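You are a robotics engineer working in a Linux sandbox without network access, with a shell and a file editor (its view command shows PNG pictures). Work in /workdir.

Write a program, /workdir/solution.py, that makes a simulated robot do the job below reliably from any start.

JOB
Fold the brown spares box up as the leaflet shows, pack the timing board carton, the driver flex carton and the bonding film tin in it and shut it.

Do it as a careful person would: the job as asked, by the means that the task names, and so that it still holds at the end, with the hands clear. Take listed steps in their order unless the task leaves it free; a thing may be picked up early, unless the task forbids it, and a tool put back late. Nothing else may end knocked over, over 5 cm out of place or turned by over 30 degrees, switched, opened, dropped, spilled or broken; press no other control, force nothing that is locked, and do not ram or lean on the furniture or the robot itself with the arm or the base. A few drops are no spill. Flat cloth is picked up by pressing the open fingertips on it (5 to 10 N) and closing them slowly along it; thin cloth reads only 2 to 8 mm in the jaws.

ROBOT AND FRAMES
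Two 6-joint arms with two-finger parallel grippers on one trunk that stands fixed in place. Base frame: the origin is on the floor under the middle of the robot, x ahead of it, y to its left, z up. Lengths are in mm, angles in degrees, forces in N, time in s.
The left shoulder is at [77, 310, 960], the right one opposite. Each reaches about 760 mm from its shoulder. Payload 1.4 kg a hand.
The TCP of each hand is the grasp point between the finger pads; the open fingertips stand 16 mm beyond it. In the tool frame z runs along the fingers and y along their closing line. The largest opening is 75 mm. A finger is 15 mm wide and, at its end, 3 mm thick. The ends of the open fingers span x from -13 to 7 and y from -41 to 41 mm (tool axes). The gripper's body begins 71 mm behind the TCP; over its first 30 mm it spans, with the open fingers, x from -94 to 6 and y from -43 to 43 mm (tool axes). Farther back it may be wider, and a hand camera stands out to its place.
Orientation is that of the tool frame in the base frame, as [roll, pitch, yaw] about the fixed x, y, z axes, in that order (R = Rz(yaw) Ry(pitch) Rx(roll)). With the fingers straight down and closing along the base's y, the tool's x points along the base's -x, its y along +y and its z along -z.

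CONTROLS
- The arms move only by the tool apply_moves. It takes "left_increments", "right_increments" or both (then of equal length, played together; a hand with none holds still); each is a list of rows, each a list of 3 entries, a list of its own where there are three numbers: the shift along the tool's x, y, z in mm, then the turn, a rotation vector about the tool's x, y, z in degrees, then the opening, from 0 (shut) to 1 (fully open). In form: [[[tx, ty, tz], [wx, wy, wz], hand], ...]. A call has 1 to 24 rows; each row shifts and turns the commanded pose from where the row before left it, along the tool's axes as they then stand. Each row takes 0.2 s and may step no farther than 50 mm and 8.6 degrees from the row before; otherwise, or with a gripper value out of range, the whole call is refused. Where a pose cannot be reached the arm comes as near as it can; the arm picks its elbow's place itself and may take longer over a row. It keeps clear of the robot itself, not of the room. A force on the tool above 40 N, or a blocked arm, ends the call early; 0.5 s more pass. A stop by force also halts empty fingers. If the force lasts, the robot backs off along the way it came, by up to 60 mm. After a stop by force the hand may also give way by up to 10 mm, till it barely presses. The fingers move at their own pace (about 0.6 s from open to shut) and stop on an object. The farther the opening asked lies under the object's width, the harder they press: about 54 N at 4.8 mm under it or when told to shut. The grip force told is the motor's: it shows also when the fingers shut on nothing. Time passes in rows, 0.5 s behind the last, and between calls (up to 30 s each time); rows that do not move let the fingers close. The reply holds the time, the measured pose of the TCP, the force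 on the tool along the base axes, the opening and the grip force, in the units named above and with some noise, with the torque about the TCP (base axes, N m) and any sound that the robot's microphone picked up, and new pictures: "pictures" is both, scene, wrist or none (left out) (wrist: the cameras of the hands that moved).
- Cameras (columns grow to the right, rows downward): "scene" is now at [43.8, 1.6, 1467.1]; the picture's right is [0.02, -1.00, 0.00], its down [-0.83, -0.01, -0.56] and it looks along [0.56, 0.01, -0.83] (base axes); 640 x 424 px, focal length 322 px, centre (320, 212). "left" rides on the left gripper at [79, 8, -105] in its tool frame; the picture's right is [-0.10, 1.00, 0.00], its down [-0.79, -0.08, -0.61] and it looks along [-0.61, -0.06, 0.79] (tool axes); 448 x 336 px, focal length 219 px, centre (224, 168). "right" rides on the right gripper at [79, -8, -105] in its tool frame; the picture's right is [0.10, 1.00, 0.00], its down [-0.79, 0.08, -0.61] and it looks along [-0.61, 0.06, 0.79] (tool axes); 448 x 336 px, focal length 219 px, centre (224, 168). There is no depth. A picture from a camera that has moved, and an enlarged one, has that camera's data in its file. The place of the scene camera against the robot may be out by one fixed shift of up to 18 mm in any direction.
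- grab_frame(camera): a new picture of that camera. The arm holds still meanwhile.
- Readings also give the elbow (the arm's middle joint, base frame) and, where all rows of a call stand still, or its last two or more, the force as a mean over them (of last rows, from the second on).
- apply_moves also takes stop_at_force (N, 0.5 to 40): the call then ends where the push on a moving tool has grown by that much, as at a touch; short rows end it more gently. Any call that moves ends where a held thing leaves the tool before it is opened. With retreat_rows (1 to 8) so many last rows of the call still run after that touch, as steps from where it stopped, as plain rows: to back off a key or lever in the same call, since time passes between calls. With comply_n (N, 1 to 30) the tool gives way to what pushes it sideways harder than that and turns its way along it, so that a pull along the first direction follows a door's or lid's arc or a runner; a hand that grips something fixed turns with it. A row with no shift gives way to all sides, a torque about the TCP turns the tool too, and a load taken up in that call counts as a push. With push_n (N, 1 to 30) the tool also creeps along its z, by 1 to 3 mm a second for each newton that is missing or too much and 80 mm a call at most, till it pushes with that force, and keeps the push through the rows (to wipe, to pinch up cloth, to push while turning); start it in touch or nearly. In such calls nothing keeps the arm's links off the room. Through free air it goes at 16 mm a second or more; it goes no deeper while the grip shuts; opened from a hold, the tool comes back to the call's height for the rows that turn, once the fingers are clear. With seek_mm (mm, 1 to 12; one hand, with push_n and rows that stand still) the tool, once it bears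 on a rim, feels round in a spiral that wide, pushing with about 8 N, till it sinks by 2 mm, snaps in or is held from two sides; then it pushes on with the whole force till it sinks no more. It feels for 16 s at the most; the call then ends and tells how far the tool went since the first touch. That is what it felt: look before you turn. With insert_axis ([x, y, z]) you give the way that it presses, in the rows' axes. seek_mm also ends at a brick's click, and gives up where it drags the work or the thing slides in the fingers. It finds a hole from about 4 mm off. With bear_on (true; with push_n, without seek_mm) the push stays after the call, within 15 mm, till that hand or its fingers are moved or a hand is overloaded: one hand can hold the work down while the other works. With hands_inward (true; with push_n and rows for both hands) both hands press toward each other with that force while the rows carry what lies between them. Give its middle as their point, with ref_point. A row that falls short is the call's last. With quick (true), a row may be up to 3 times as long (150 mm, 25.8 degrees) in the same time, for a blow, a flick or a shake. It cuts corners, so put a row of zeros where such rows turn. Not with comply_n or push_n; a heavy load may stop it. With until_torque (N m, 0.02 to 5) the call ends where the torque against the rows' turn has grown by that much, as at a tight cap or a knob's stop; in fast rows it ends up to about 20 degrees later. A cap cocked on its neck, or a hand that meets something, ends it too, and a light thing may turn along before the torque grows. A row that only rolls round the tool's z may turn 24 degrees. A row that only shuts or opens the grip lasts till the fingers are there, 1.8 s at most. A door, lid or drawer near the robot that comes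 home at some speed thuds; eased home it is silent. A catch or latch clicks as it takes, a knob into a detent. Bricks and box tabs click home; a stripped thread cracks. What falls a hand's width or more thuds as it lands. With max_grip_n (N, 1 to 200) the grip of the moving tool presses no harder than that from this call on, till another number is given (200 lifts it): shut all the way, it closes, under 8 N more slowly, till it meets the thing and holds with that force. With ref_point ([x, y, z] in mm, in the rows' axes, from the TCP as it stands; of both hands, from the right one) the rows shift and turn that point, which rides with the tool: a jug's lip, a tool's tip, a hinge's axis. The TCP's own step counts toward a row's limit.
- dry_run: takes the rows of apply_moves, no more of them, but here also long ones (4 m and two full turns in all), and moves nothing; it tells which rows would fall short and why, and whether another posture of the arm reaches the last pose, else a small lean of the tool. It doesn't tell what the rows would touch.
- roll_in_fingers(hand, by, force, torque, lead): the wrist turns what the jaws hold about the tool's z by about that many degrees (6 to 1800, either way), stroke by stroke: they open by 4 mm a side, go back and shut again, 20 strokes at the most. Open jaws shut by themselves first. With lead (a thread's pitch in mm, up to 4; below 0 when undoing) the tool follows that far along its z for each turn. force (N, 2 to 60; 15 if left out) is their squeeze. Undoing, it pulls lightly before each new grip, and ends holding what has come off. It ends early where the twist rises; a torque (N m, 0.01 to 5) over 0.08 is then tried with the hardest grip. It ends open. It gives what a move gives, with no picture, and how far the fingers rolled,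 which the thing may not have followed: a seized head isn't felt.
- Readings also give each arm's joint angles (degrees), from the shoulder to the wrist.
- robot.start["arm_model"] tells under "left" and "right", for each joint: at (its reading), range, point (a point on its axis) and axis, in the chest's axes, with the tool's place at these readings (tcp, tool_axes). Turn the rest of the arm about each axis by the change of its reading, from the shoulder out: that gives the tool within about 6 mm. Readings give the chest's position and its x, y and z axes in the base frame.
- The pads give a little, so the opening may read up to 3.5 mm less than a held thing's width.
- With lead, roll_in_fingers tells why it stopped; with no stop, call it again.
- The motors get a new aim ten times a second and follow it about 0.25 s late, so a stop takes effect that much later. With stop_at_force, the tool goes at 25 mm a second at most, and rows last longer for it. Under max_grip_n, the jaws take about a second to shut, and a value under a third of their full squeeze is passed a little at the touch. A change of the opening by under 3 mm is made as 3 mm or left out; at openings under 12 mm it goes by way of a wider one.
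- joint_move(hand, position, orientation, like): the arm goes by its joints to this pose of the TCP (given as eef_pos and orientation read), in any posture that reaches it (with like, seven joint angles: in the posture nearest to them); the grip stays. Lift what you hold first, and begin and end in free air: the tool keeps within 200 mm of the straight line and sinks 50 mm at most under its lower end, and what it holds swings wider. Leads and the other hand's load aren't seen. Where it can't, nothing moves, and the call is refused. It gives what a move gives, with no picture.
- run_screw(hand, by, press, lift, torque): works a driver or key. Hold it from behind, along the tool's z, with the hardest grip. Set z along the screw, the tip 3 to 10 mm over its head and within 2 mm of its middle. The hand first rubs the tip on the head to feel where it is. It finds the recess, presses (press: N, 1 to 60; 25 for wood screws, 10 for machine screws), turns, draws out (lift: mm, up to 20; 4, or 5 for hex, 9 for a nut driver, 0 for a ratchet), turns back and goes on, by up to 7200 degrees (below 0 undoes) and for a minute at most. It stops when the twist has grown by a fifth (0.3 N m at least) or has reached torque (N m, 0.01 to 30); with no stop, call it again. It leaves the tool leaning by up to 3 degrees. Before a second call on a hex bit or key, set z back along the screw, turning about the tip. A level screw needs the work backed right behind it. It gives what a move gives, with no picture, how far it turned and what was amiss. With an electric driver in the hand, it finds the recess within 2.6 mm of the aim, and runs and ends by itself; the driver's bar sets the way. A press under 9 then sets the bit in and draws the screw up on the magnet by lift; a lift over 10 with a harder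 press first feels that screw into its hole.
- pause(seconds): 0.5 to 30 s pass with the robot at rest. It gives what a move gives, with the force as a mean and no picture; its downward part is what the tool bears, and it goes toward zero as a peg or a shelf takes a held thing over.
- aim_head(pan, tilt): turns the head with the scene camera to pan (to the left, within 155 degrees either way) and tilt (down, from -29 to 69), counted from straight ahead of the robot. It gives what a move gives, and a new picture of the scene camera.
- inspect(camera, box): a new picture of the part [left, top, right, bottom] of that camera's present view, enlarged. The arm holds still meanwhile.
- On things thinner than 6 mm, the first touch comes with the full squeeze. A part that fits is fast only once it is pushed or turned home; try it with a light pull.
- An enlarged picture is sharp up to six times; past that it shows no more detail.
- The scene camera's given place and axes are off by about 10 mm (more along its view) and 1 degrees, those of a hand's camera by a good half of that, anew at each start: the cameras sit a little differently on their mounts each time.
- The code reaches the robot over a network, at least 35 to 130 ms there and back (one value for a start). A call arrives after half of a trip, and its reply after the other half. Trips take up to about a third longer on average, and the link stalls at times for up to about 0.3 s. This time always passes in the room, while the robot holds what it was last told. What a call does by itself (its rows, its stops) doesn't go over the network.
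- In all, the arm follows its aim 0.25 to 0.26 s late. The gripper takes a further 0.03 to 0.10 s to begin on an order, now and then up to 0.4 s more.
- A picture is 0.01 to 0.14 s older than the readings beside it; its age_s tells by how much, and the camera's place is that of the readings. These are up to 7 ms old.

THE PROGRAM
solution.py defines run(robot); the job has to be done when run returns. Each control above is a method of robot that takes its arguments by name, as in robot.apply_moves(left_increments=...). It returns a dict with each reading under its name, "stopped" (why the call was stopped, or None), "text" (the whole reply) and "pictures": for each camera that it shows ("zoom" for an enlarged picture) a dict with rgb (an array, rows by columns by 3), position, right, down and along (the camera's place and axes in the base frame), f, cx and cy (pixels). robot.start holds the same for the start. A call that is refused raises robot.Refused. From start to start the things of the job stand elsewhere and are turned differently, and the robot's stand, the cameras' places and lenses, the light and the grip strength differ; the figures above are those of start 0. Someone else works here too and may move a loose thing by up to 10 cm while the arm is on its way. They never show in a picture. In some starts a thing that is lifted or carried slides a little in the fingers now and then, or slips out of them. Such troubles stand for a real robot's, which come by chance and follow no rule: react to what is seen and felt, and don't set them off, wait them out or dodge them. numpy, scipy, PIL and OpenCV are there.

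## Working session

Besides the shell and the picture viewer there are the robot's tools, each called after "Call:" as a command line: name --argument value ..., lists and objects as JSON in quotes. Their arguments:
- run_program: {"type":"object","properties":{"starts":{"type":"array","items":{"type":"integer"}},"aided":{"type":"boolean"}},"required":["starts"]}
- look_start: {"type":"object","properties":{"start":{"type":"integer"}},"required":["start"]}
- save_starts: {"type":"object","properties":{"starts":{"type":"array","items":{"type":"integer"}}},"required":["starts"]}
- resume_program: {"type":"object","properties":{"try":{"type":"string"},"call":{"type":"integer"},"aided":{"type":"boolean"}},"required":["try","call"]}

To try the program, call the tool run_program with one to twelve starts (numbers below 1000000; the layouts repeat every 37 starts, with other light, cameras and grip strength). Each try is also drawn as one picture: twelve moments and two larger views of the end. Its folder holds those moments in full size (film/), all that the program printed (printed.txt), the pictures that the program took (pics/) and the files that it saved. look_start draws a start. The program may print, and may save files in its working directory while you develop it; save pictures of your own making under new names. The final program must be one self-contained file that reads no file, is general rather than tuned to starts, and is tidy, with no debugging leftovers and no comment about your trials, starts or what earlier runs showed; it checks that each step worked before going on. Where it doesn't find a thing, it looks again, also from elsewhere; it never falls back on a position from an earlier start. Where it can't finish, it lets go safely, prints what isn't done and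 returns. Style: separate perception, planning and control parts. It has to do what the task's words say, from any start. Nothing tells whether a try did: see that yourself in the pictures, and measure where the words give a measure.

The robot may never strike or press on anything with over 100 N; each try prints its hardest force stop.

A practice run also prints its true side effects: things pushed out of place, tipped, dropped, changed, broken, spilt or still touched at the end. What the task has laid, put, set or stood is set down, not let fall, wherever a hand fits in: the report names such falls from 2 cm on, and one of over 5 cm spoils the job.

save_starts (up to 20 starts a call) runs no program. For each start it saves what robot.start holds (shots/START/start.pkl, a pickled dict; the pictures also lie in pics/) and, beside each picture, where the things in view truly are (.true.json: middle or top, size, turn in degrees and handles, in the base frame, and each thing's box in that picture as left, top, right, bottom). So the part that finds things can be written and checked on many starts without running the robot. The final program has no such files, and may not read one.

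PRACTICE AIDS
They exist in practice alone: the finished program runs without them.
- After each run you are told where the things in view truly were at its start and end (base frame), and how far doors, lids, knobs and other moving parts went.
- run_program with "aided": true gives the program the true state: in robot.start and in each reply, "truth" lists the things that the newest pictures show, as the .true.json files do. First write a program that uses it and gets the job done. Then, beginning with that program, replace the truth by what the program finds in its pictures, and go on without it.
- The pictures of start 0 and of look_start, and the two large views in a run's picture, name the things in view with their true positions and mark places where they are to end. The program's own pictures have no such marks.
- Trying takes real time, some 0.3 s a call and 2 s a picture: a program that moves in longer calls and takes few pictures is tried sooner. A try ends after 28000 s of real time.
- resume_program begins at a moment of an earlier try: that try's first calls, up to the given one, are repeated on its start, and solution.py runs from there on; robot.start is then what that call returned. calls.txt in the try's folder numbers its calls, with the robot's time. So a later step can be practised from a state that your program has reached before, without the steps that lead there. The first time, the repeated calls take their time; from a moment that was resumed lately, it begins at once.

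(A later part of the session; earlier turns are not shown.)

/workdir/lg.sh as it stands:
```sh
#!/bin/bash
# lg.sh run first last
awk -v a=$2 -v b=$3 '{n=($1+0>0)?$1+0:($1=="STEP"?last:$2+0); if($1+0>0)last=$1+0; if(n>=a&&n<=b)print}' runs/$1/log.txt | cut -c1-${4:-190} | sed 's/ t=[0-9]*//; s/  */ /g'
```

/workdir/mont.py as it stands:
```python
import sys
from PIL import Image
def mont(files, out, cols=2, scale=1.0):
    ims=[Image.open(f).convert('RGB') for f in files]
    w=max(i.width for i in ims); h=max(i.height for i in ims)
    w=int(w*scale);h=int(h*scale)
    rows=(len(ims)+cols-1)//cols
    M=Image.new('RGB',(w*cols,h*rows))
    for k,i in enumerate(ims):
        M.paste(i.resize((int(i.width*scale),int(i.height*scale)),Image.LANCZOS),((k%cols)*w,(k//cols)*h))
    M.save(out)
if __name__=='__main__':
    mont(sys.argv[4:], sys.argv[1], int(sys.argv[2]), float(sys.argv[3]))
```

```bash
cd /workdir; cat src2/see.py; cat src2/blank.py
```

```text
from blank import *

# =============================================================================
# Perception
# =============================================================================

CARD_HUE = -54


def log_colours(rgb):
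    """Each pixel's log red/green and log blue/green."""
    logs = np.log(cv2.GaussianBlur(np.float32(rgb), (0, 0), 0.8) + 8)
    return logs[..., ::2] - logs[..., 1:2]


def colour_cast(picture):
    """The colour that grey has for this camera."""
    rgb = np.asarray(picture['rgb'])
    return np.median(log_colours(rgb)[rgb[..., 1] > np.percentile(rgb[..., 1], 30)], axis=0)


def sample(image, pixels, outside=np.nan):
    return ndimage.map_coordinates(image, [pixels[..., 1], pixels[..., 0]], order=1, cval=outside)


class View:
    """A picture with its camera."""

    def __init__(self, picture, cast=0.0):
        self.rgb = np.asarray(picture['rgb'])
        self.focal = picture['f']
        self.centre = np.array([picture['cx'], picture['cy']]) - 0.5
        self.pose = frame(orthonormal(picture['right'], picture['down'], picture['along']), picture['position'])
        self.colours = log_colours(self.rgb) - cast
        self.brown = cv2.GaussianBlur(np.float32(self.rgb[..., 0]) - self.rgb[..., 2], (0, 0), 0.7)
        self.card = np.float32(self.tint(CARD_HUE, 0.8) > 0.15)
        self.hidden = np.zeros_like(self.card)

    def hide(self, solids, margin):
        """Marks what these convex solids, given by their corners, may cover."""
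        mask = filled(self.card.shape, [self.project(corners) for corners in solids])
        self.hidden = cv2.dilate(mask, np.ones((2 * margin + 1,) * 2))

    def tint(self, hue, strictness=1.2):
        """How strongly each pixel has this hue."""
        along, across = self.colours @ direction(hue), self.colours @ direction(hue + 90)
        return np.float32(along - strictness * np.abs(across))

    def project(self, points, camera=None):
        seen = apply(inverse(self.pose if camera is None else camera), points)
        return self.centre + self.focal * seen[..., :2] / np.maximum(seen[..., 2:], 1)

    def plan(self, image, xs, ys, height, outside=0.0):
        """The image as seen from straight above, on a level plane."""
        x, y = np.meshgrid(xs, ys, indexing='ij')
        pixels = np.float32(self.project(np.stack([x, y, np.full_like(x, height)], -1)))
        return cv2.remap(image, pixels[..., 0], pixels[..., 1], cv2.INTER_LINEAR, borderValue=outside)

    def behind(self, points, height):
        """The places of a level plane that these points hide."""
        eye = self.pose[:3, 3]
        return eye + (points - eye) * (height - eye[2]) / (points[:, 2:] - eye[2])

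    def silhouette(self, box, folds):
        return filled(self.rgb.shape[:2], [self.project(corners) for corners in panel_corners(box, folds)])


def filled(shape, point_sets):
    """A mask with the convex hulls of the point sets, given as columns and rows."""
    mask = np.zeros(shape, np.uint8)
    for points in point_sets:
        cv2.fillConvexPoly(mask, cv2.convexHull(np.int32(np.round(points * 16))), 1, shift=4)
    return np.float32(mask)


def search_box(view, guess, folds, turns):
    """The box's pose, turned from the guess by one of these angles, that covers the most of the card's colour."""
    cell, reach, height = 5.0, 380.0, guess[2, 3]
    xs, ys = np.arange(-200, 1100, cell), np.arange(-900, 900, cell)
    card = view.plan((view.card - 0.3) * (1 - view.hidden), xs, ys, height)
    size = int(2 * reach / cell) + 1
    best = (-np.inf, None)
    for turn in turns:
        pose = guess @ frame(rot(Z, turn))
        shadows = [view.behind(corners, height) - pose[:3, 3] for corners in panel_corners(pose, folds)]
        shape = filled((size, size), [(shadow[:, 1::-1] + reach) / cell for shadow in shadows])
        cover = cv2.matchTemplate(card, shape, cv2.TM_CCORR)
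        row, column = np.unravel_index(cover.argmax(), cover.shape)
        if cover.max() > best[0]:
            best = (cover.max(), frame(pose[:3, :3], [xs[row] + reach, ys[column] + reach, height]))
    return best[1]


def search_folds(view, box, folds, free):
    """The angles of the free creases with which the box covers the most of the card's colour."""
    gain = (view.card - 0.5) * (1 - view.hidden)
    degree = 0.3 * (view.focal / length(box[:3, 3] - view.pose[:3, 3])) ** 2

    def merit(trial):
        return (view.silhouette(box, trial) * gain).sum() - degree * sum(abs(trial[name] - folds[name]) for name in free)

    best = folds
    if 'back' in free and 'lid' in free:
        best = max([best] + [{**best, 'back': back, 'lid': lid} for back, lid in product(range(0, 91, 10), repeat=2)],
                   key=merit)
    for name in free:
        angles = np.arange(best[name] % 6 - 18, 125 if name == 'flap' else 102, 6)
        best = max(({**best, name: angle} for angle in angles), key=merit)
    return best


def across(pixels, further):
    """Unit vectors square to the ways from some pixels to others."""
    ways = further - pixels
    return np.c_[ways[:, 1], -ways[:, 0]] / (np.linalg.norm(ways, axis=1)[:, None] + 1e-9)


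def card_ends(view, pixels, normals, reach):
    """Where the card ends in the picture, within reach of each pixel along its normal; and which ends were found."""
    offsets = np.arange(-reach - 1, reach + 1.01, 0.5)
    profiles = sample(view.brown, pixels[:, None] + offsets[None, :, None] * normals[:, None])
    drops = np.nan_to_num(profiles[:, :-4] - profiles[:, 4:])
    peak = np.clip(drops.argmax(1), 1, drops.shape[1] - 2)
    before, at, after = (drops[np.arange(len(peak)), peak + k] for k in (-1, 0, 1))
    fine = np.clip(0.5 * (before - after) / np.minimum(before - 2 * at + after, -1e-6), -1, 1)
    ends = pixels + (offsets[peak + 2] + 0.5 * fine)[:, None] * normals
    found = np.isfinite(profiles).all(1) & (at > 8) & (at >= before) & (at >= after)
    return ends, found & (sample(view.hidden, ends, 1) < 0.1)


def fit_ends(pixels_for, ends, normals, damping, reach):
    """The change that brings a model's pixels onto the card's ends, its information matrix, and how many then fit."""
    def misses(change):
        return ((pixels_for(change) - ends) * normals).sum(1)

    change = np.zeros(len(damping))
    for turn in range(8):
        miss = misses(change)
        if turn % 4 == 0:
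            slopes = np.array([(misses(change + step) - miss) / 1e-3 for step in np.eye(len(change)) * 1e-3]).T
        weights = 1 / (1 + (miss / max(0.3, 0.5 * reach * 0.7 ** turn)) ** 2) ** 2
        information = slopes.T @ (slopes * weights[:, None]) + np.diag(damping) * (0.001 if reach < 7 else 0.03)
        change -= np.linalg.solve(information, slopes.T @ (weights * miss))
    return change, information, np.abs(misses(change))


def locate_camera(view, box, reaches=(30, 20, 12, 8, 5, 3, 2, 2)):
    """The true pose of the camera from the flat blank in its picture, its covariance, and how many points fit."""
    camera = inverse(box) @ view.pose
    for reach in reaches:
        pixels = view.project(RIM, camera)
        normals = across(pixels, view.project(RIM + RIM_TANGENTS, camera))
        normals *= np.sign((normals * (view.project(RIM + RIM_NORMALS, camera) - pixels)).sum(1))[:, None]
        ends, found = card_ends(view, pixels, normals, reach)
        found &= ~(RIM_SLITS & (reach > 3))
        if found.sum() < 15:
            return view.pose, None, 0
        twist, information, misses = fit_ends(lambda change: view.project(RIM[found], camera @ nudge(change)),
                                              ends[found], normals[found], [1, 1, 1, 9, 9, 9], reach)
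        camera = camera @ nudge(twist)
    return box @ camera, np.linalg.inv(information), int((misses < 1).sum())


def fit_box(view, box, folds, free, reaches):
    """The box's pose and the free creases' angles that fit its outline to the picture; and the share that fits."""
    def changed(change):
        return box @ level(*change[:2], 0, change[2]), {**folds, **{
            name: folds[name] + angle for name, angle in zip(free, change[3:])}}

    for reach in reaches:
        mask = view.silhouette(box, folds)
        pixels = view.project(panel_edges(box, folds))
        normals = across(pixels, view.project(panel_edges(box, folds, 1.0)))
        normals *= np.where(sample(mask, pixels + 4 * normals, 1) < 0.5, 1, -1)[:, None]
        outer = (sample(mask, pixels + 1.4 * normals, 1) < 0.5) & (sample(mask, pixels + 6 * normals, 1) < 0.5)
        outer &= sample(view.hidden, pixels, 1) < 0.1
        ends, found = card_ends(view, pixels, normals, reach)
        found &= outer
        if found.sum() < 15:
            return box, folds, 0.0
        change, _, misses = fit_ends(lambda change: view.project(panel_edges(*changed(change))[found]),
                                     ends[found], normals[found], [1, 1, 4] + [300] * len(free), reach)
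        box, folds = changed(change)
    return box, folds, float((misses < 2.5).sum() / outer.sum())


def locate_box(view, box, folds, free):
    """As fit_box, from a rough pose and with no good guess of the free creases' angles."""
    box, folds, _ = fit_box(view, box, search_folds(view, box, folds, free), (), (16, 12, 8, 5))
    return fit_box(view, box, search_folds(view, box, folds, free), free, (8, 5, 3, 2, 2))


def item_candidates(view, item, table, count=3):
    """The places on the table where the picture has the most of the item's colour."""
    xs, ys = np.arange(170.0, 720, 4), np.arange(-560.0, 560, 4)
    tint = np.maximum(view.plan(view.tint(item.hue), xs, ys, table + Item.HEIGHT / 2), 0) ** 2
    blobs = ndimage.gaussian_filter(tint, 4) - ndimage.gaussian_filter(tint, 12)
    rows, columns = np.nonzero(blobs == ndimage.maximum_filter(blobs, 21))
    order = np.argsort(-blobs[rows, columns])[:count]
    return [np.array([xs[rows[k]], ys[columns[k]], table]) for k in order]


def locate_item(view, item, near):
    """The pose of the item, if the picture shows it near this place and at its height."""
    around = filled(view.card.shape, [view.project(near + item.points * [1, 1, 0] * (1 + 45 / item.size.min()) @ turn)
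                                      for turn in (rot(Z, yaw) for yaw in range(0, 180, 20))])
    labels, count = ndimage.label(ndimage.binary_opening((view.tint(item.hue) > 0.22) & (around > 0)))
    if count == 0:
        return None
    sizes = np.bincount(labels.ravel())[1:]
    rows, columns = np.nonzero(np.r_[False, sizes > 0.1 * sizes.max()][labels])
    ways = direction(np.arange(0, 360, 7.5))
    extents = (np.c_[columns, rows] @ ways).max(0)
    scale = view.focal / length(near - view.pose[:3, 3])

    def misses(place):
        pixels = view.project(apply(level(*place[:2], near[2], place[2]), item.points))
        return ((pixels @ ways).max(0) - extents) / scale - place[3]

    fits = [least_squares(misses, [*near[:2], yaw, 0], loss='soft_l1', max_nfev=30)
            for yaw in ([0] if item.round else [0, 45, 90, 135])]
    fit = min(fits, key=lambda each: each.cost)
    misfit = np.sqrt(np.mean((fit.fun + fit.x[3]) ** 2))
    return level(*fit.x[:2], near[2], fit.x[2]) if misfit < 8 else None


class Room:
    """The free part of the table: between its near edge and the foot of the leaflet."""

    def __init__(self, view, table):
        xs, ys = np.arange(150.0, 1000, 4), np.arange(-400.0, 400, 4)
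        white = view.plan(np.log(np.float32(view.rgb.min(2)) + 8), xs, ys, table)
        bare = (view.plan(view.card + view.hidden, xs, ys, table, 1) < 0.3) & ((xs > 350) & (xs < 600))[:, None]
        white -= np.median(white[bare])
        gap = (np.percentile(white, 60, axis=1) < -0.5) & (xs < 350)
        self.edge = xs[gap].max(initial=xs[0]) + 8
        paper = (white > 0.55 * np.percentile(white[xs > 600], 92)) & (xs > 540)[:, None]
        paper &= view.plan(view.hidden, xs, ys, table, 1) < 0.1
        labels, _ = ndimage.label(ndimage.binary_closing(ndimage.binary_opening(paper), iterations=2))
        rows, columns = np.nonzero(labels == 1 + np.bincount(labels.ravel(), minlength=2)[1:].argmax())
        if len(rows) < 400:
            raise Trouble('the leaflet is not to be seen')
        sheet = filled(paper.shape, [np.c_[columns, rows]])
        sheet[-1] = 1
        self.leaflet = np.c_[ndimage.minimum_filter1d(xs[sheet.argmax(0)], 15), ys]

    def short_of_leaflet(self, points):
        """How far each of these points lies in front of the leaflet."""
        return np.interp(points[..., 1], self.leaflet[:, 1], self.leaflet[:, 0]) - points[..., 0]
from geo import *

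# =============================================================================
# The box. Its frame lies on the table under the middle of its base: x to the
# right, y towards the lid, z up. A crease reads 0 when flat and 90 when folded.
# =============================================================================

CARD = 2.7
LEFT, RIGHT = SIDES = (-1, 1)
BLANK_MIDDLE = np.array([0, 56.0, 0])


def mirrored(outline):
    return [(-x, y) for x, y in outline[::-1]]


def symmetric(half):
    return half + mirrored(half)


class Panel:
    """A flat part of the blank and the crease that joins it to its parent."""

    def __init__(self, parent, crease, axis, outline):
        self.parent = parent
        self.crease = np.array([*crease, CARD / 2])
        self.axis = np.array(axis, float)
        self.outline = np.array(outline, float)


def die_cut():
    """The panels by name, parents first, with their outlines counter-clockwise."""
    panels = {
        'base': Panel(None, (0, 0), X, symmetric([(86.5, -69), (86.5, 69)])),
        'front': Panel('base', (0, -69), -X, symmetric([(88, -114.2), (88, -74), (86.8, -69)])),
        'top': Panel('front', (0, -114.2), -X, symmetric([(83.5, -120.9), (83.9, -114.2)])),
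        'inner': Panel('top', (0, -120.9), -X, symmetric(
            [(29.9, -162.7), (31.8, -165.7), (63.3, -165.7), (65.1, -162.7), (81, -162.7), (83.5, -120.9)])),
        'back': Panel('base', (0, 69), X, symmetric([(86.5, 69), (86.5, 113.8)])),
        'lid': Panel('back', (0, 113.8), X, symmetric([(82.9, 113.8), (82.9, 241.8)])),
        'flap': Panel('lid', (0, 241.8), X, symmetric([(77.1, 241.8), (65.7, 278.8)])),
    }
    for side, place in ((RIGHT, list), (LEFT, mirrored)):
        panels['side', side] = Panel('base', (86.5 * side, 0), -side * Y, place(
            [(86.5, -65.8), (131.7, -65.8), (131.7, 65.8), (86.5, 65.8)]))
        panels['front ear', side] = Panel(('side', side), (0, -65.8), -X, place(
            [(89.9, -65.8), (89.9, -123.6), (119.8, -123.6), (129.7, -103.4), (129.7, -65.8)]))
        panels['back ear', side] = Panel(('side', side), (0, 65.8), X, place(
            [(89.9, 65.8), (129.7, 65.8), (129.7, 98.5), (120.1, 117.8), (89.9, 117.8)]))
        panels['wing', side] = Panel('lid', (82 * side, 0), -side * Y, place(
            [(82, 120.4), (89.3, 121.8), (97.9, 128.3), (107.8, 140.5), (119.3, 160.8), (119.3, 220.8), (82, 236)]))
    return panels


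PANELS = die_cut()
SLOTS = [np.array(place([(29.4, -64), (29.4, -59.8), (66.1, -59.8), (66.1, -64)])) for place in (list, mirrored)]


def panel_poses(folds):
    """For each panel, the pose that takes it from the flat blank to where these crease angles put it."""
    poses = {'base': np.eye(4)}
    for name, panel in PANELS.items():
        if panel.parent:
            poses[name] = poses[panel.parent] @ turn_about(panel.crease, panel.axis, folds[name])
    return poses


def on_card(point):
    def within(outline):
        return cv2.pointPolygonTest(np.float32(outline), (float(point[0]), float(point[1])), True) > -0.01
    return any(within(panel.outline) for panel in PANELS.values()) and not any(map(within, SLOTS))


def edge_points(outline):
    """Points 5 mm apart along an outline, and its direction at each."""
    samples = []
    for first, last in zip(outline, np.roll(outline, -1, 0)):
        span = length(last - first)
        along = np.r_[last - first, 0] / span
        count = int(span / 5) if span > 8 else 0
        samples += [(np.r_[first, 0] + along * (2.5 + (span - 5) * (k + 0.5) / count), along) for k in range(count)]
    return np.array(samples).transpose(1, 0, 2)


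def flat_rim():
    """Points along the cut edges of the flat blank, their directions, and the ways that lead off the card."""
    outlines = [panel.outline for panel in PANELS.values()] + SLOTS
    points, tangents = np.hstack([edge_points(outline) for outline in outlines])
    normals = np.cross(tangents, Z)
    cut = [not on_card(point) for point in points + 1.2 * normals]
    return points[cut] + Z * CARD, tangents[cut], normals[cut]


RIM, RIM_TANGENTS, RIM_NORMALS = flat_rim()
RIM_SLITS = np.array([on_card(point) for point in RIM + 6 * RIM_NORMALS])
EDGES = {name: edge_points(panel.outline) for name, panel in PANELS.items()}
CORNERS = {name: np.array([[*corner, z] for z in (0, CARD) for corner in panel.outline])
           for name, panel in PANELS.items()}


def panel_corners(box, folds):
    return [apply(box @ pose, CORNERS[name]) for name, pose in panel_poses(folds).items()]


def panel_edges(box, folds, along=0.0):
    """Points along all edges of all panels, on both faces; each moved on by so much along its edge."""
    return np.vstack([apply(box @ pose, EDGES[name][0] + along * EDGES[name][1] + Z * face)
                      for name, pose in panel_poses(folds).items() for face in (0, CARD)])


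def with_walls(side, front_ear, back_ear):
    """Crease angles that are the same on the left and on the right."""
    return {(name, each): angle for each in SIDES
            for name, angle in (('side', side), ('front ear', front_ear), ('back ear', back_ear))}


FLAT = {name: 0.0 for name in PANELS}
TRAY = {**FLAT, **with_walls(90, 90, 87), 'front': 90, 'top': 90, 'inner': 90}
SHUT = {**TRAY, 'back': 88, 'lid': 92, 'flap': 88, ('wing', LEFT): 90, ('wing', RIGHT): 90}


class Item:
    """A thing to be packed. Its frame lies under its middle, with x along its length."""

    HEIGHT = 18.0

    def __init__(self, name, hue, size, berth, symmetry):
        self.name = name
        self.hue = hue              # direction of its colour in the plane of log red/green and log blue/green
        self.size = np.array(size)
        self.berth = berth          # its place in the box, lengthwise along y
        self.symmetry = symmetry    # a turn after which it grips and packs as before
        self.round = symmetry < 90
        if self.round:
            outline = direction(np.arange(0, 360, 10)).T * self.size / 2
        else:
            corners = np.array([[1, 1], [-1, 1], [-1, -1], [1, -1]]) * self.size / 2
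            outline = np.vstack([corners, edge_points(corners)[0, :, :2]])
        self.points = np.array([[*point, z] for z in (0, self.HEIGHT) for point in outline])
        self.radius = float(np.linalg.norm(outline, axis=1).max())

    def turns(self):
        """The turns about its upright axis that leave it as it was."""
        return [level(0, 0, 0, yaw) for yaw in range(0, 360, self.symmetry)]

    def berths(self, box):
        return [box @ level(*self.berth, CARD, 90) @ turn for turn in self.turns()]


ITEMS = [Item('timing board carton', 21, (92, 46), (-44, 2), 180),
         Item('driver flex carton', 125, (50, 46), (36, 29), 90),
         Item('bonding film tin', -134, (46, 46), (36, -26), 30)]
```

```bash
cd /workdir; cat src2/geo.py; cat dev2/h.py; cat dev2/ed.py
```

```text
from contextlib import suppress
from functools import partial
from itertools import product

import cv2
import numpy as np
from scipy import ndimage
from scipy.optimize import least_squares
from scipy.spatial.transform import Rotation

# =============================================================================
# Geometry. Poses are 4 x 4 matrices; lengths in mm, angles in degrees.
# =============================================================================

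X, Y, Z = np.eye(3)


class Trouble(Exception):
    """A step of the job cannot be finished."""


def sin(degrees):
    return np.sin(np.radians(degrees))


def cos(degrees):
    return np.cos(np.radians(degrees))


def direction(degrees):
    return np.array([cos(degrees), sin(degrees)])


def length(vector):
    return float(np.linalg.norm(vector))


def wrap(degrees, period=360.0):
    """The same angle between minus and plus half a period."""
    return (degrees + period / 2) % period - period / 2


def rot(axis, degrees):
    x, y, z = np.asarray(axis) / length(axis)
    cross = np.array([[0, -z, y], [z, 0, -x], [-y, x, 0]])
    return np.eye(3) + sin(degrees) * cross + (1 - cos(degrees)) * cross @ cross


def rotvec(rotation):
    return Rotation.from_matrix(rotation).as_rotvec(degrees=True)


def frame(rotation=np.eye(3), origin=(0, 0, 0)):
    pose = np.eye(4)
    pose[:3, :3], pose[:3, 3] = rotation, origin
    return pose


def level(x, y, z, yaw):
    return frame(rot(Z, yaw), [x, y, z])


def shift(offset):
    return frame(origin=offset)


def turn_about(point, axis, degrees):
    rotation = rot(axis, degrees)
    return frame(rotation, point - rotation @ point)


def nudge(twist):
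    """The pose for a shift followed by a rotation vector."""
    return frame(Rotation.from_rotvec(twist[3:], degrees=True).as_matrix(), twist[:3])


def twist_of(pose):
    return np.r_[pose[:3, 3], rotvec(pose[:3, :3])]


def inverse(pose):
    return frame(pose[:3, :3].T, -pose[:3, :3].T @ pose[:3, 3])


def apply(pose, points):
    return np.asarray(points, float) @ pose[:3, :3].T + pose[:3, 3]


def yaw_of(pose):
    return float(np.degrees(np.arctan2(pose[1, 0], pose[0, 0])))


def apart(first, last):
    """How far two level poses lie apart, and by how much they are turned against each other."""
    return length(last[:2, 3] - first[:2, 3]), abs(wrap(yaw_of(last) - yaw_of(first)))


def is_near(first, last, distance, turn):
    return bool(np.all(np.less(apart(first, last), (distance, turn))))


def between(first, last, part):
    return first @ nudge(twist_of(inverse(first) @ last) * part)


def steps_between(first, last, stride, turn):
    """How many steps of at most this stride and turn lead from one pose to another."""
    twist = twist_of(inverse(first) @ last)
    return int(np.ceil(max(length(twist[:3]) / stride, length(twist[3:]) / turn, 1)))


def cuboid(xs, ys, zs):
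    return np.array(list(product(xs, ys, zs)), float)


def orthonormal(*columns):
    return Rotation.from_matrix(np.column_stack(columns)).as_matrix()
"""Dev harness: logs truth, saves state after each step, resumes from a saved state."""
import sys,pickle,time,os; sys.path.insert(0,'/workdir/src2'); sys.dont_write_bytecode=True
import job,bench,ctl; from job import *
np.set_printoptions(precision=1,suppress=True,linewidth=200)
NAMES={'front wall':'front','wall top':'top','inner wall':'inner','back wall':'back','lid':'lid','lid flap':'flap'}
for s_,w_ in ((LEFT,'left'),(RIGHT,'right')): NAMES.update({w_+' side':('side',s_),w_+' front ear':('front ear',s_),w_+' back ear':('back ear',s_),w_+' lid wing':('wing',s_)})
def short(n): return n if isinstance(n,str) else 'LR'[n[1]>0]+''.join(w[0] for w in n[0].split())
def who(depth=2):
    f=sys._getframe(depth)
    while f.f_back and (f.f_code.co_filename.endswith(('ctl.py','h.py','bench.py')) and not f.f_code.co_filename.endswith('job.py') or f.f_code.co_name in('go','approach','park','press_on','let_up','look')): f=f.f_back
    return f'{f.f_code.co_name}:{f.f_lineno}'
def log(*a):
    with open('log.txt','a') as f: print(*a,file=f)
class Spy:
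    def __init__(s,robot,n=0,truth=None):
        s.robot=robot; s.start=robot.start; s.n=n; s.truth=truth or {}; s.Refused=robot.Refused; s.see(robot.start)
    def see(s,r):
        for t in r.get('truth',None) or []: s.truth[t['name'].replace('brown spares box ','')]=t
        return r
    def __getattr__(s,name):
        def f(*a,**k):
            s.n+=1; r=s.see(getattr(s.robot,name)(*a,**k))
            if r.get('stopped'): print('  !!',s.n,who(),r['stopped'])
            if 'left_joint angles' in r and name!='grab_frame':
                line=f"{s.n} {who()} t={r['clock']:.0f} {ang()} {tbox()} {r.get('heard') or ''}"
                if 'raise_front' in line and 'inner wall' in s.truth: line+=' iz=%d'%(s.truth['inner wall']['centre'][2]-741)
                for side,arm in H.arms.items():
                    if arm.hand+'_increments' in k:
                        q=arm.reading; arm.read(r); B=inverse(H.bench.box)
                        line+=f" |{arm.hand[0]} {apply(B@arm.pose,arm.goal.point).round()} miss{(B[:3,:3]@arm.miss).round()} F{(-B[:3,:3]@np.array(r[arm.hand+'_contact_force'])).round()} w{arm.width}"
                log(line.replace('. ',' ').replace('.]',']').replace('  ',' ').replace('  ',' ').replace('[ ','['))
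                with open('text.txt','a') as f: f.write(f"--- {s.n}\n"+r['text'][:r['text'].find('truth')]+'\n')
            return r
        return f
_L={}
def tfolds(): return {NAMES[k]:t['now'] for k,t in H.rig.robot.truth.items() if k in NAMES and 'now' in t}
def ang(full=False):
    F=tfolds(); out=' '.join(f'{short(k)}={v:.0f}' for k,v in F.items() if (abs(v)>1.5 if full else abs(v-_L.get(k,0))>1.5))
    _L.update({k:v for k,v in F.items() if full or abs(v-_L.get(k,0))>1.5}); return out
def tbox():
    t=H.rig.robot.truth.get('brown spares box'); return '' if t is None else '(%d,%d,%d%s)'%(*t['centre'][:2],t['yaw'],',tilt %d'%t['tilt'] if t['tilt'] else '')
def hook():
    fb,lb,cv=Bench.find_box,bench.locate_box,Rig.close_view; last={}
    def locate(view,box,folds,free):
        r=lb(view,box,folds,free); last['share']=r[2]; n=H.rig.robot.n
        im=view.rgb.copy(); im[view.hidden>0]//=2; c,_=cv2.findContours(np.uint8(view.silhouette(r[0],r[1])),cv2.RETR_LIST,cv2.CHAIN_APPROX_NONE); cv2.drawContours(im,c,-1,(0,255,255),1)
        cv2.imwrite(f'fit_{n:03d}.jpg',im[...,::-1]); pickle.dump((view.rgb,view.pose,view.focal,view.centre,view.hidden>0,H.rig.casts['scene'],box,folds,free,tfolds()),open(f'fit_{n:03d}.pkl','wb')); return r
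    def find_box(s,*free,**k):
        try: fb(s,*free,**k)
        finally:
            t=H.rig.robot.truth.get('brown spares box'); F=tfolds()
            log(f"  LOOK {H.rig.robot.n} {who()} share {last.get('share',0):.2f}",*( [s.box[:2,3]-t['centre'][:2],'%.1f'%wrap(yaw_of(s.box)-t['yaw'])] if t else []),*[f'{short(n)} {s.folds[n]:.0f}/{F.get(n,0):.0f}' for n in free])
    bench.locate_box=locate; Bench.find_box=find_box
    si=Bench.spot_item
    def spot(s,view,item,near):
        ok=si(s,view,item,near); t=H.rig.robot.truth.get(item.name); n=H.rig.robot.n
        pickle.dump((view.rgb,view.pose,view.focal,view.centre,view.colours.astype('f2'),item.name,near),open(f'item_{n:03d}.pkl','wb'))
        log(f"  ITEM {n} {who()} {item.name}",ok,*([s.items[item][:2,3]-t['centre'][:2],'%.1f'%wrap(yaw_of(s.items[item])-t['yaw'],item.symmetry),'z',t['centre'][2],t['tilt']] if t and ok else [])); return ok
    Bench.spot_item=spot
    mb,hm=Bench.measure_box,Bench.box_has_moved
    def moved(s):
        n=H.rig.robot.n; r=hm(s)
        if H.rig.robot.n>n+1:
            log('  SUSPECT',n,who(),r,tbox()); v=H.rig.head; cv2.imwrite(f'moved_{n:03d}.png',np.hstack([v.rgb[...,::-1],np.uint8(np.dstack([v.card,s.last_card,v.silhouette(s.box,s.folds)])*255)]))
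        return r
    Bench.box_has_moved=moved
    ca=Arm.calibrate
    def cal(s,x):
        r=ca(s,x); log('  CAL',s.hand,len(x),'%.2f'%r,s.offsets,apply(s.mount,s.chain.points[0])-s.chain.points[0]); return r
    Arm.calibrate=cal
def save(name):
    sp=H.rig.robot; H.rig.robot=None; items=H.bench.items; H.bench.items={ITEMS.index(i):p for i,p in items.items()}
    pickle.dump((H,sp.n,sp.truth),open(f'{name}.pkl','wb')); H.rig.robot=sp; H.bench.items=items
def begin(robot,path=None):
    global H
    if path is None: H=Hands(Spy(robot))
    else:
        H,n,truth=pickle.load(open(f'/workdir/runs/{path}.pkl','rb')); H.rig.robot=Spy(robot,n,truth); H.bench.items={ITEMS[i]:p for i,p in H.bench.items.items()}
    hook(); return H
def steps(which,quiet=()):
    for k in which:
        JS=job_steps(); ok=True
        for name,step,creases in (JS[4:7] if k==4 else [JS[k if k<4 else k+2]]): ok=ok and attempt(H,name,step,creases)
        save(f's{k}')
        line=f'{k} {name[:20]} {"" if ok else "FAILED "}call {H.rig.robot.n} t={H.rig.clock:.0f} {tbox()} {ang(True)}'; log('STEP',line)
        if k not in quiet or not ok: print(line)
        if not ok: return False
    return True

def whole(robot):
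    begin(robot); ok=steps(range(16),quiet=range(15))
    with suppress(Trouble): H.park(*SIDES)
def sub(f,a,b,n=1):
    f='/workdir/'+(f if '/' in f else 'src2/'+f+'.py'); s=open(f).read(); assert s.count(a)>=1,(f,a); assert n==0 or s.count(a)==n,(f,a,s.count(a)); open(f,'w').write(s.replace(a,b))
```

```bash
cd /workdir; sed -n 376,412p src2/job.py; ls runs | tail -20; grep -n "STEP" runs/077_start1/log.txt | cut -c1-200
```

```text
# The job: folding the lid
# =============================================================================

WINGS = [('wing', RIGHT), ('wing', LEFT)]


def fold_lid(hands):
    """The right hand holds the front wall; the left raises the back wall and folds the lid's wings and flap in."""
    bench = hands.bench
    make_way(hands)
    hands.take_wall(RIGHT, front_wall_grip(-30), FRONT_WALL, 60)
    hands.carry(hands.station('lid'))
    if bench.folds['back'] < 30:
        raise_back(hands)
    for wing in WINGS:
        if bench.folds[wing] < 72:
            fold_wing(hands, wing[1])
    if bench.folds['flap'] < 38:
        fold_flap(hands)
    hands.park(LEFT)
    hands.carry(hands.station('front'), 'back')
    hands.leave_wall()
    hands.look('back', 'flap', *WINGS)
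    if bench.folds['back'] < 25 or bench.folds['flap'] < 38 or min(bench.folds[wing] for wing in WINGS) < 72:
        raise Trouble('the lid has sprung back too far')


def raise_back(hands):
    """Tips the box so that the lid comes off the table, pinches the lid and bends the back wall upright."""
    rig, bench, box, grip = hands.rig, hands.bench, hands.bench.box, hands.grip
    rest = max(bench.folds['back'], 0)
    tip = max(27 - rest, 0)
    rig.move(RIGHT, *[Step(tipped(box, part * tip) @ raised(grip, 1)) for part in (1 / 3, 2 / 3, 1)])
    hands.go({LEFT: lid_pinch(tipped(box, tip), rest, opening=60, back=80)})
    rig.move(LEFT, lid_pinch(tipped(box, tip), rest, opening=60), stride=15)
    rig.grip(LEFT, 40, CARD, 'the lid')
    way = [(tipped(box, min(tip, angle)), max(rest, slope), lift)
070_start7
071_start15
071_start17
071_start2
071_start6
071_start7
071_start8
072_start2
073_start2
074_start15
075_start15
076_start15
077_start1
077_start17
077_start3
077_start4
077_start5
077_start6
077_start7
077_start8
5:STEP 0 find the box call 7 t=5 (379,-12,-109) 
23:STEP 1 calibrate the left a call 34 t=47 (379,-12,-109) 
42:STEP 2 calibrate the right  call 62 t=88 (379,-12,-109) 
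43:STEP 3 find the free part o call 62 t=88 (379,-12,-109) 
69:STEP 4 calibrate the right  call 90 t=131 (386,6,-91) 
87:STEP 5 fold the left side u call 109 t=165 (386,10,-92) Ls=69
106:STEP 6 fold the right side  call 129 t=203 (391,-1,-92) Lfe=-39 Rs=68 Ls=95 Lbe=-39
156:STEP 7 set the sides uprigh FAILED call 185 t=290 (451,253,-106) Lfe=-39 Rs=69 Ls=95 Lbe=-39
```

```bash
cd /workdir; ./lg.sh 077_start1 88 150 230; ls runs/077_start1 runs/077_start1/film
```

```text
88 draw_into_place:147 (386,6,-91) |l [-439 -112 207] miss[1 -2 3] F[-0 -0 -1] w0.0 |r [440 -112 205] miss[0 -2 1] F[-0 -1 -0] w0.0
 LOOK 90 draw_into_place:147 share 1.00 [-11.5 -3.2] -1.3
STEP 4 calibrate the right call 90 (386,6,-91) 
91 fold_side:176 (386,6,-91) |l [-62 -1 20] miss[0 -1 -0] F[-0 -2 -1] w74.9 |r [113 -4 56] miss[-2 -4 -2] F[0 -1 -1] w0.0
93 prise_side:197 (386,6,-91) |l [-62 -1 9] miss[1 -1 0] F[1 1 -1] w74.9
94 prise_side:199 (385,6,-91) |l [-63 -1 2] miss[-0 -1 -0] F[-1 -2 -12] w74.6
95 prise_side:200 (385,9,-92) |l [-63 -2 2] miss[-1 -2 -1] F[0 0 -14] w67.2
96 prise_side:202 (385,8,-92) |l [-65 -2 2] miss[-3 -2 -1] F[5 1 -24] w64.8
97 prise_side:203 Ls=39 (385,8,-92) |l [-67 -3 2] miss[-5 -3 -0] F[6 1 -22] w60.2
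98 prise_side:204 Ls=15 (385,8,-92) |l [-145 -1 6] miss[-2 -1 -2] F[-0 2 -0] w60.0
99 fold_side:180 (385,8,-92) |l [-145 -2 1] miss[-3 -2 -3] F[-0 0 -0] w42.0 |r [48 -4 12] miss[3 -4 -3] F[-1 2 -1] w0.0
100 fold_side:181 (385,8,-92) |r [49 -2 5] miss[1 -2 -3] F[1 -0 -0] w0.0
101 fold_side:181 (386,9,-92) |r [45 -1 3] miss[0 -1 1] F[-2 0 -18] w0.0
102 fold_side:182 Ls=21 (386,9,-92) |l [-122 -2 2] miss[6 -2 3] F[4 1 -2] w42.2
103 fold_side:183 Ls=75 (386,9,-92) |l [-97 -4 24] miss[12 -4 4] F[6 3 -2] w42.2
104 fold_side:184 Lfe=-3 Ls=136 Lbe=-3 (386,9,-92) |l [-68 -2 22] miss[-3 -2 2] F[7 -1 -2] w42.7
105 fold_side:185 Lfe=-1 Ls=69 Lbe=-1 (386,9,-92) |l [-119 -1 61] miss[-3 -1 1] F[-0 0 1] w42.0
106 fold_side:186 (386,10,-92) |r [79 0 62] miss[-1 0 -1] F[-1 1 -0] w0.0
107 fold_side:188 (386,10,-92) |l [-434 -132 207] miss[-1 1 3] F[1 -1 -0] w42.0 |r [448 -90 202] miss[1 7 -2] F[-0 -0 0] w0.0
 LOOK 109 fold_side:188 share 1.00 [-10.4 -3.5] -0.5 Ls 70/69
STEP 5 fold the left side u call 109 (386,10,-92) Ls=69
110 fold_side:176 (386,10,-92) |l [-116 -4 56] miss[-1 -4 -2] F[1 0 -0] w0.0 |r [63 -2 18] miss[1 -2 -2] F[0 -0 -1] w74.6
112 prise_side:197 (386,10,-92) |r [62 -1 7] miss[-0 -1 -2] F[-0 1 -1] w74.6
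113 prise_side:198 (386,10,-92) |r [62 -1 8] miss[-0 -1 -1] F[1 -2 0] w74.6
114 prise_side:199 (386,10,-92) |r [62 0 2] miss[-1 0 -0] F[3 -1 -13] w74.4
115 prise_side:200 (386,8,-92) |r [64 -0 2] miss[1 -0 -1] F[1 -1 -14] w67.7
116 prise_side:202 (386,8,-92) |r [64 -1 2] miss[1 -1 -1] F[-4 1 -23] w67.7
117 prise_side:203 Rs=41 (386,8,-92) |r [65 -1 3] miss[3 -1 0] F[-5 2 -22] w62.2
118 prise_side:204 Rs=15 (386,8,-92) |r [142 0 9] miss[-2 0 1] F[1 -2 0] w61.2
119 fold_side:180 Ls=137 (389,-12,-92) |l [-34 1 31] miss[11 1 16] F[1 2 -7] w0.0 |r [144 -3 2] miss[3 -3 -2] F[1 0 -0] w43.2
120 fold_side:181 Lfe=-4 Lbe=-4 (389,-12,-92) |l [-33 0 31] miss[15 0 23] F[-2 2 -8] w0.0
121 fold_side:181 Lfe=-17 Ls=145 Lbe=-18 (389,-12,-92) |l [-28 1 27] miss[17 1 25] F[0 0 -20] w0.0
122 fold_side:182 Lfe=-29 Rs=38 Ls=149 Lbe=-29 (390,-10,-92) |r [126 1 2] miss[-3 1 3] F[-6 0 -1] w41.3
123 fold_side:183 Lfe=-38 Rs=82 Ls=152 Lbe=-39 (391,-9,-91) |r [109 1 13] miss[-1 1 -7] F[-7 3 2] w41.3
124 fold_side:184 Lfe=-59 Rs=134 Ls=158 Lbe=-59 (391,-3,-92) |r [90 2 12] miss[25 2 -8] F[-8 -3 -2] w41.8
125 fold_side:185 Lfe=-76 Rs=68 Ls=162 Lbe=-76 (391,-1,-92) |r [119 -3 60] miss[2 -3 0] F[1 -2 0] w40.8
126 fold_side:186 Lfe=-39 Ls=95 Lbe=-39 (391,-1,-92) |l [-81 -2 64] miss[-1 -2 1] F[0 0 2] w0.0
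127 fold_side:188 (391,-1,-92) |l [-431 -138 205] miss[-3 -3 1] F[1 -1 -0] w0.0 |r [455 -97 203] miss[4 -0 -1] F[-1 -1 -0] w40.8
 LOOK 129 fold_side:188 share 0.83 [-10.9 -3. ] -0.5 Rs 68/68
STEP 6 fold the right side call 129 (391,-1,-92) Lfe=-39 Rs=68 Ls=95 Lbe=-39
130 set_sides:219 (391,-1,-92) |l [-128 -2 60] miss[0 -2 0] F[-0 -0 -2] w0.0 |r [130 -0 60] miss[2 -0 0] F[1 -2 -0] w0.0
132 set_sides:220 (391,-1,-92) |l [-124 -3 30] miss[0 -3 1] F[0 0 -1] w0.0 |r [126 1 28] miss[2 1 -1] F[-1 -0 -1] w0.0
133 set_sides:221 (391,-1,-92) |l [-125 -2 26] miss[-0 -2 -3] F[1 2 -0] w0.0 |r [125 -2 27] miss[1 -2 -2] F[-1 -1 0] w0.0
134 set_sides:221 (391,-1,-92) |l [-126 -2 27] miss[-2 -2 -2] F[-0 -0 1] w0.0 |r [124 -2 26] miss[-0 -2 -3] F[-0 -2 1] w0.0
135 set_sides:221 (391,-1,-92) |l [-125 1 30] miss[-0 1 1] F[2 -1 2] w0.0 |r [125 -2 28] miss[0 -2 -1] F[-0 2 1] w0.0
136 set_sides:221 (391,-1,-92) |l [-124 -0 29] miss[0 -0 0] F[0 -0 -1] w0.0 |r [123 3 31] miss[-1 3 2] F[2 1 0] w0.0
137 set_sides:222 Rs=114 Ls=101 (399,34,-93) |l [-42 0 26] miss[26 0 2] F[1 2 0] w0.0 |r [41 9 32] miss[-27 9 8] F[-2 0 -1] w0.0
138 back_off:96 Rs=72 Ls=95 (402,61,-95) |l [-60 -1 21] miss[7 -1 -3] F[-1 -1 -0] w13.9
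139 back_off:97 (402,62,-95) |l [-81 -4 80] miss[2 -4 -1] F[-0 0 1] w13.9
140 back_off:96 Rs=68 (402,62,-95) |r [61 6 27] miss[-6 6 3] F[-1 0 -1] w13.9
141 back_off:97 (402,62,-95) |r [83 1 83] miss[0 1 1] F[-0 -1 1] w13.9
142 attempt:689 (402,62,-95) |l [-439 -141 205] miss[-1 -1 1] F[1 -2 -0] w13.9 |r [443 -100 207] miss[2 1 3] F[-0 -1 -1] w13.9
 LOOK 144 attempt:689 share 0.92 [-10. -3.2] -0.7 Ls 95/95 Rs 68/68
145 set_sides:219 (402,62,-95) |l [-129 -2 60] miss[-0 -2 0] F[1 1 -2] w0.0 |r [129 -1 57] miss[0 -1 -3] F[-1 1 -0] w0.0
147 set_sides:220 (402,62,-95) |l [-124 -3 29] miss[0 -3 0] F[1 1 -1] w0.0 |r [125 -0 27] miss[1 -0 -2] F[1 -1 -1] w0.0
148 set_sides:221 (402,62,-95) |l [-125 -3 27] miss[-0 -3 -2] F[0 -0 0] w0.0 |r [124 -1 28] miss[-1 -1 -1] F[1 -1 1] w0.0
149 set_sides:221 (402,62,-95) |l [-125 -5 27] miss[-1 -5 -2] F[1 1 0] w0.0
150 set_sides:221 (402,62,-95) |l [-125 -2 29] miss[-0 -2 -0] F[0 1 0] w0.0
runs/077_start1:
calls.txt
film
film.png
fit_007.jpg
fit_007.pkl
fit_034.jpg
fit_034.pkl
fit_062.jpg
fit_062.pkl
fit_083.jpg
fit_083.pkl
fit_090.jpg
fit_090.pkl
fit_109.jpg
fit_109.pkl
fit_129.jpg
fit_129.pkl
fit_144.jpg
fit_144.pkl
fit_159.jpg
fit_159.pkl
fit_174.jpg
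fit_174.pkl
item_063.pkl
item_064.pkl
item_065.pkl
item_067.pkl
item_084.pkl
log.txt
pics
printed.txt
s0.pkl
s1.pkl
s2.pkl
s3.pkl
s4.pkl
s5.pkl
s6.pkl
s7.pkl
solution.py
text.txt

runs/077_start1/film:
00_0s.png
01_12s.png
02_38s.png
03_68s.png
04_88s.png
05_115s.png
06_131s.png
07_159s.png
08_193s.png
09_231s.png
10_272s.png
11_296s.png
```

```bash
cd /workdir; ls runs/077_start4/pics | tail -30 | tr '\n' ' '; grep -n "LOOK" runs/077_start4/log.txt | tail -8; grep -n "LOOK" runs/077_start17/log.txt | tail -8; python3 mont.py tmp/m.png 2 1 runs/077_start4/fit_360.jpg runs/077_start4/fit_394.jpg runs/077_start6/$(ls runs/077_start6 | grep 'fit_3.*jpg' | tail -2 | head -1) runs/077_start6/$(ls runs/077_start6 | grep 'fit_3.*jpg' | tail -1)
```

```text
591_scene.json 591_scene.png 592_zoom.json 592_zoom.png 601_scene.json 601_scene.png 602_zoom.json 602_zoom.png 620_scene.json 620_scene.png 621_zoom.json 621_zoom.png 622_scene.json 622_scene.png 623_zoom.json 623_zoom.png 625_scene.json 625_scene.png 634_scene.json 634_scene.png 635_zoom.json 635_zoom.png 647_scene.json 647_scene.png 648_zoom.json 648_zoom.png 654_scene.json 654_scene.png 655_zoom.json 655_zoom.png 492:  LOOK 544 attempt:689 share 0.88 [-2.3  1. ] -0.1 back 53/75 lid 51/60 flap 107/103
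500:  LOOK 554 carry:81 share 0.85 [-1.7  5.7] 0.8 back 58/51 lid 44/51 flap 110/103
509:  LOOK 564 tuck_flap:623 share 0.57 [-3.5  4. ] 0.4 lid 71/75 flap 80/84
527:  LOOK 583 shut_box:586 share 0.89 [-1.4  0.8] 0.2 back 53/73 lid 53/60 flap 107/103
528:  LOOK 585 attempt:689 share 0.86 [-1.4  0.8] 0.2 back 53/73 lid 53/60 flap 107/103
538:  LOOK 597 carry:81 share 0.95 [-0.8  1.2] 0.8 back 51/51 lid 53/52 flap 106/103
550:  LOOK 610 tuck_flap:623 share 0.31 [-5.8 53.2] 2.8 lid 62/63 flap 106/58
556:  LOOK 617 attempt:689 share 0.18 [-5.8 56.2] 2.8 back 90/52 lid 62/53 flap 106/58
360:  LOOK 407 carry:81 share 0.32 [-5.8  2.3] 0.1 back 41/43
363:  LOOK 411 attempt:689 share 0.94 [-3.6  3.1] -0.1 back 41/43 flap 25/21 Rw 91/90 Lw 86/90
372:  LOOK 422 carry:81 share 0.64 [-3.5  4.1] -0.3
382:  LOOK 433 carry:81 share 0.31 [-2.5  2.6] -0.7 back 37/30
385:  LOOK 437 attempt:689 share 0.83 [-3.6  3.7] -0.1 back 29/30 flap 16/44 Rw 91/90 Lw 79/90
398:  LOOK 452 carry:81 share 0.62 [-2.3  3. ] 0.1
407:  LOOK 462 raise_back:422 share 0.70 [-3.4  4. ] 0.6 back 46/45
419:  LOOK 475 carry:81 share 0.27 [-5.2  4.1] -0.1 back 37/31
```

View /workdir/tmp/m.png

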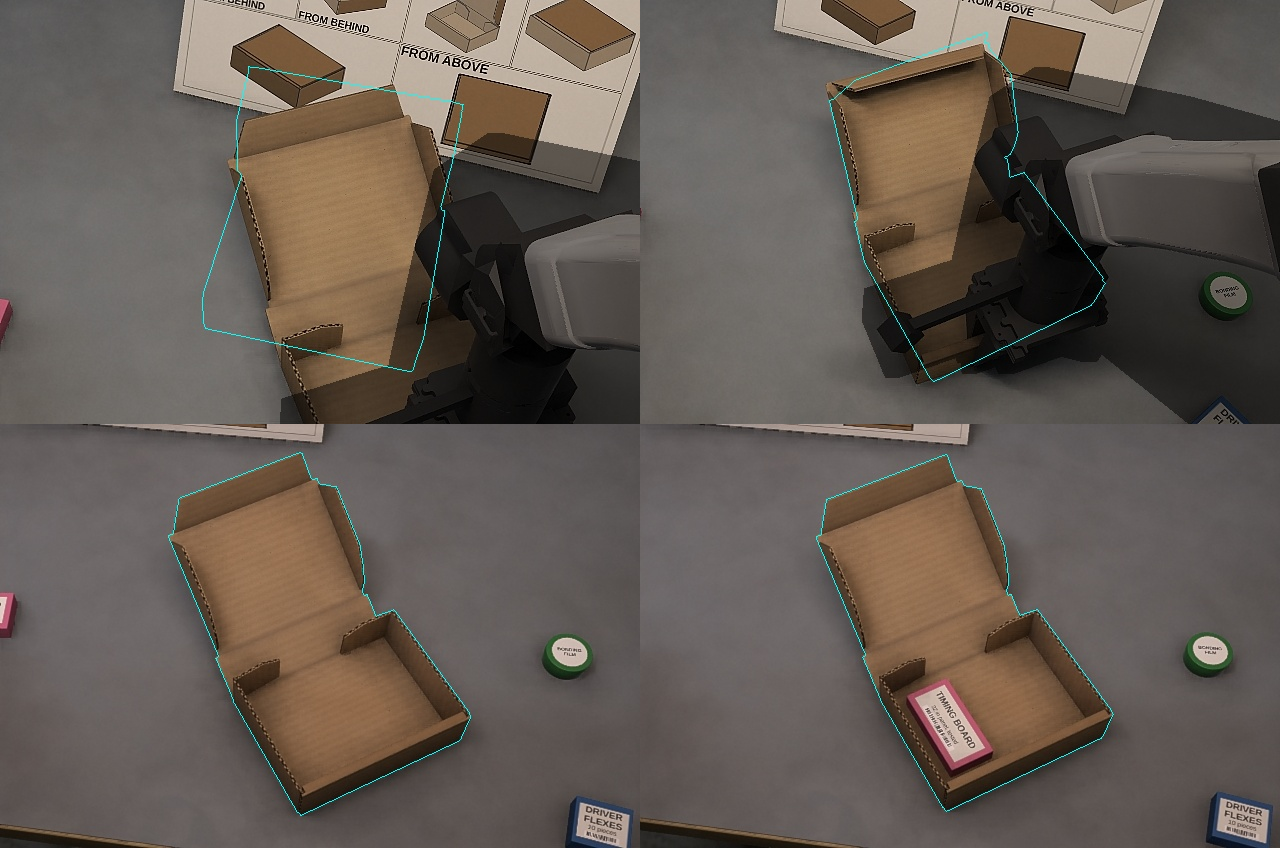

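```bash
cd /workdir; for s in 3 8 7 6; do echo == $s; awk '/STEP 10/{f=1} f' runs/077_start$s/log.txt | grep -E " top=| inner=" | sed -E 's/ t=[0-9]+//; s/\|.*//; s/\([^)]*\)//; s/(Lfe|Rfe|Lbe|Rbe|Ls|Rs|Lw|Rw|flap|lid|back)=-?[0-9]+ ?//g' | cut -c1-70 | tr '\n' ';' ; echo; done
```

```text
== 3
STEP 10 roll the front wall call 322  top=86 front=89 inner=93 ;331 take_wall:59 inner=95  ;380 leave_wall:65 top=84  ;STEP 11 fold the back wall a call 383  top=84 front=89 inner=95 ;STEP 12 pack the timing boar call 406  top=84 front=89 inner=95 ;STEP 13 pack the driver flex call 432  top=84 front=89 inner=95 ;STEP 14 pack the bonding fil call 455  top=84 front=89 inner=95 ;462 carry:79 inner=96  ;469 swing_lid_over:612 top=82  ;484 tuck_flap:636 inner=98  ;500 tuck_flap:636 top=80  ;541 take_wall:59 inner=101  ;552 swing_lid_over:612 top=78  ;STEP 15 shut the box FAILED call 607  top=78 front=90 inner=101 ;
== 8
STEP 10 roll the front wall call 342  front=89 top=86 inner=93 ;351 take_wall:59 inner=95  ;STEP 11 fold the back wall a call 400  front=89 top=85 inner=94 ;STEP 12 pack the timing boar call 462  front=89 top=85 inner=94 ;STEP 13 pack the driver flex call 487  front=89 top=85 inner=94 ;STEP 14 pack the bonding fil call 509  front=89 top=85 inner=94 ;515 take_wall:59 inner=96  ;527 swing_lid_over:612 top=82  ;542 tuck_flap:636 inner=98  ;560 tuck_flap:636 top=80  ;592 take_wall:59 top=82  ;593 take_wall:59 inner=96  ;594 back_off:96 top=86 inner=93  ;607 take_wall:59 inner=94  ;619 swing_lid_over:612 top=84  ;663 tuck_flap:636 top=83 inner=96  ;680 carry:78 inner=98  ;707 tuck_flap:636 top=81  ;STEP 15 shut the box call 715  front=89 top=81 inner=98 ;
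== 7
STEP 10 roll the front wall call 341  front=89 top=89 inner=90;357 raise_back:408 inner=92  ;STEP 11 fold the back wall a call 397  front=89 top=88 inner=92;STEP 12 pack the timing boar call 443  front=89 top=88 inner=92;STEP 13 pack the driver flex call 465  front=89 top=88 inner=92;STEP 14 pack the bonding fil call 487  front=89 top=88 inner=92;493 take_wall:59 inner=93  ;505 swing_lid_over:612 top=85  ;STEP 15 shut the box call 530  front=89 top=84 inner=95;
== 6
STEP 10 roll the front wall call 317  front=89 top=86 inner=93 ;325 take_wall:59 inner=95  ;370 leave_wall:65 top=84  ;STEP 11 fold the back wall a call 373  front=89 top=84 inner=95 ;STEP 12 pack the timing boar call 397  front=89 top=84 inner=95 ;STEP 13 pack the driver flex call 427  front=89 top=84 inner=95 ;STEP 14 pack the bonding fil call 448  front=89 top=84 inner=95 ;454 take_wall:59 inner=96  ;466 swing_lid_over:612 top=82  ;495 tuck_flap:636 top=80 inner=99  ;524 take_wall:58 top=85 inner=94  ;527 back_off:96 top=87 inner=92  ;541 swing_lid_over:604 inner=93  ;545 swing_lid_over:612 top=86  ;STEP 15 shut the box call 567  front=89 top=84 inner=95 ;
```

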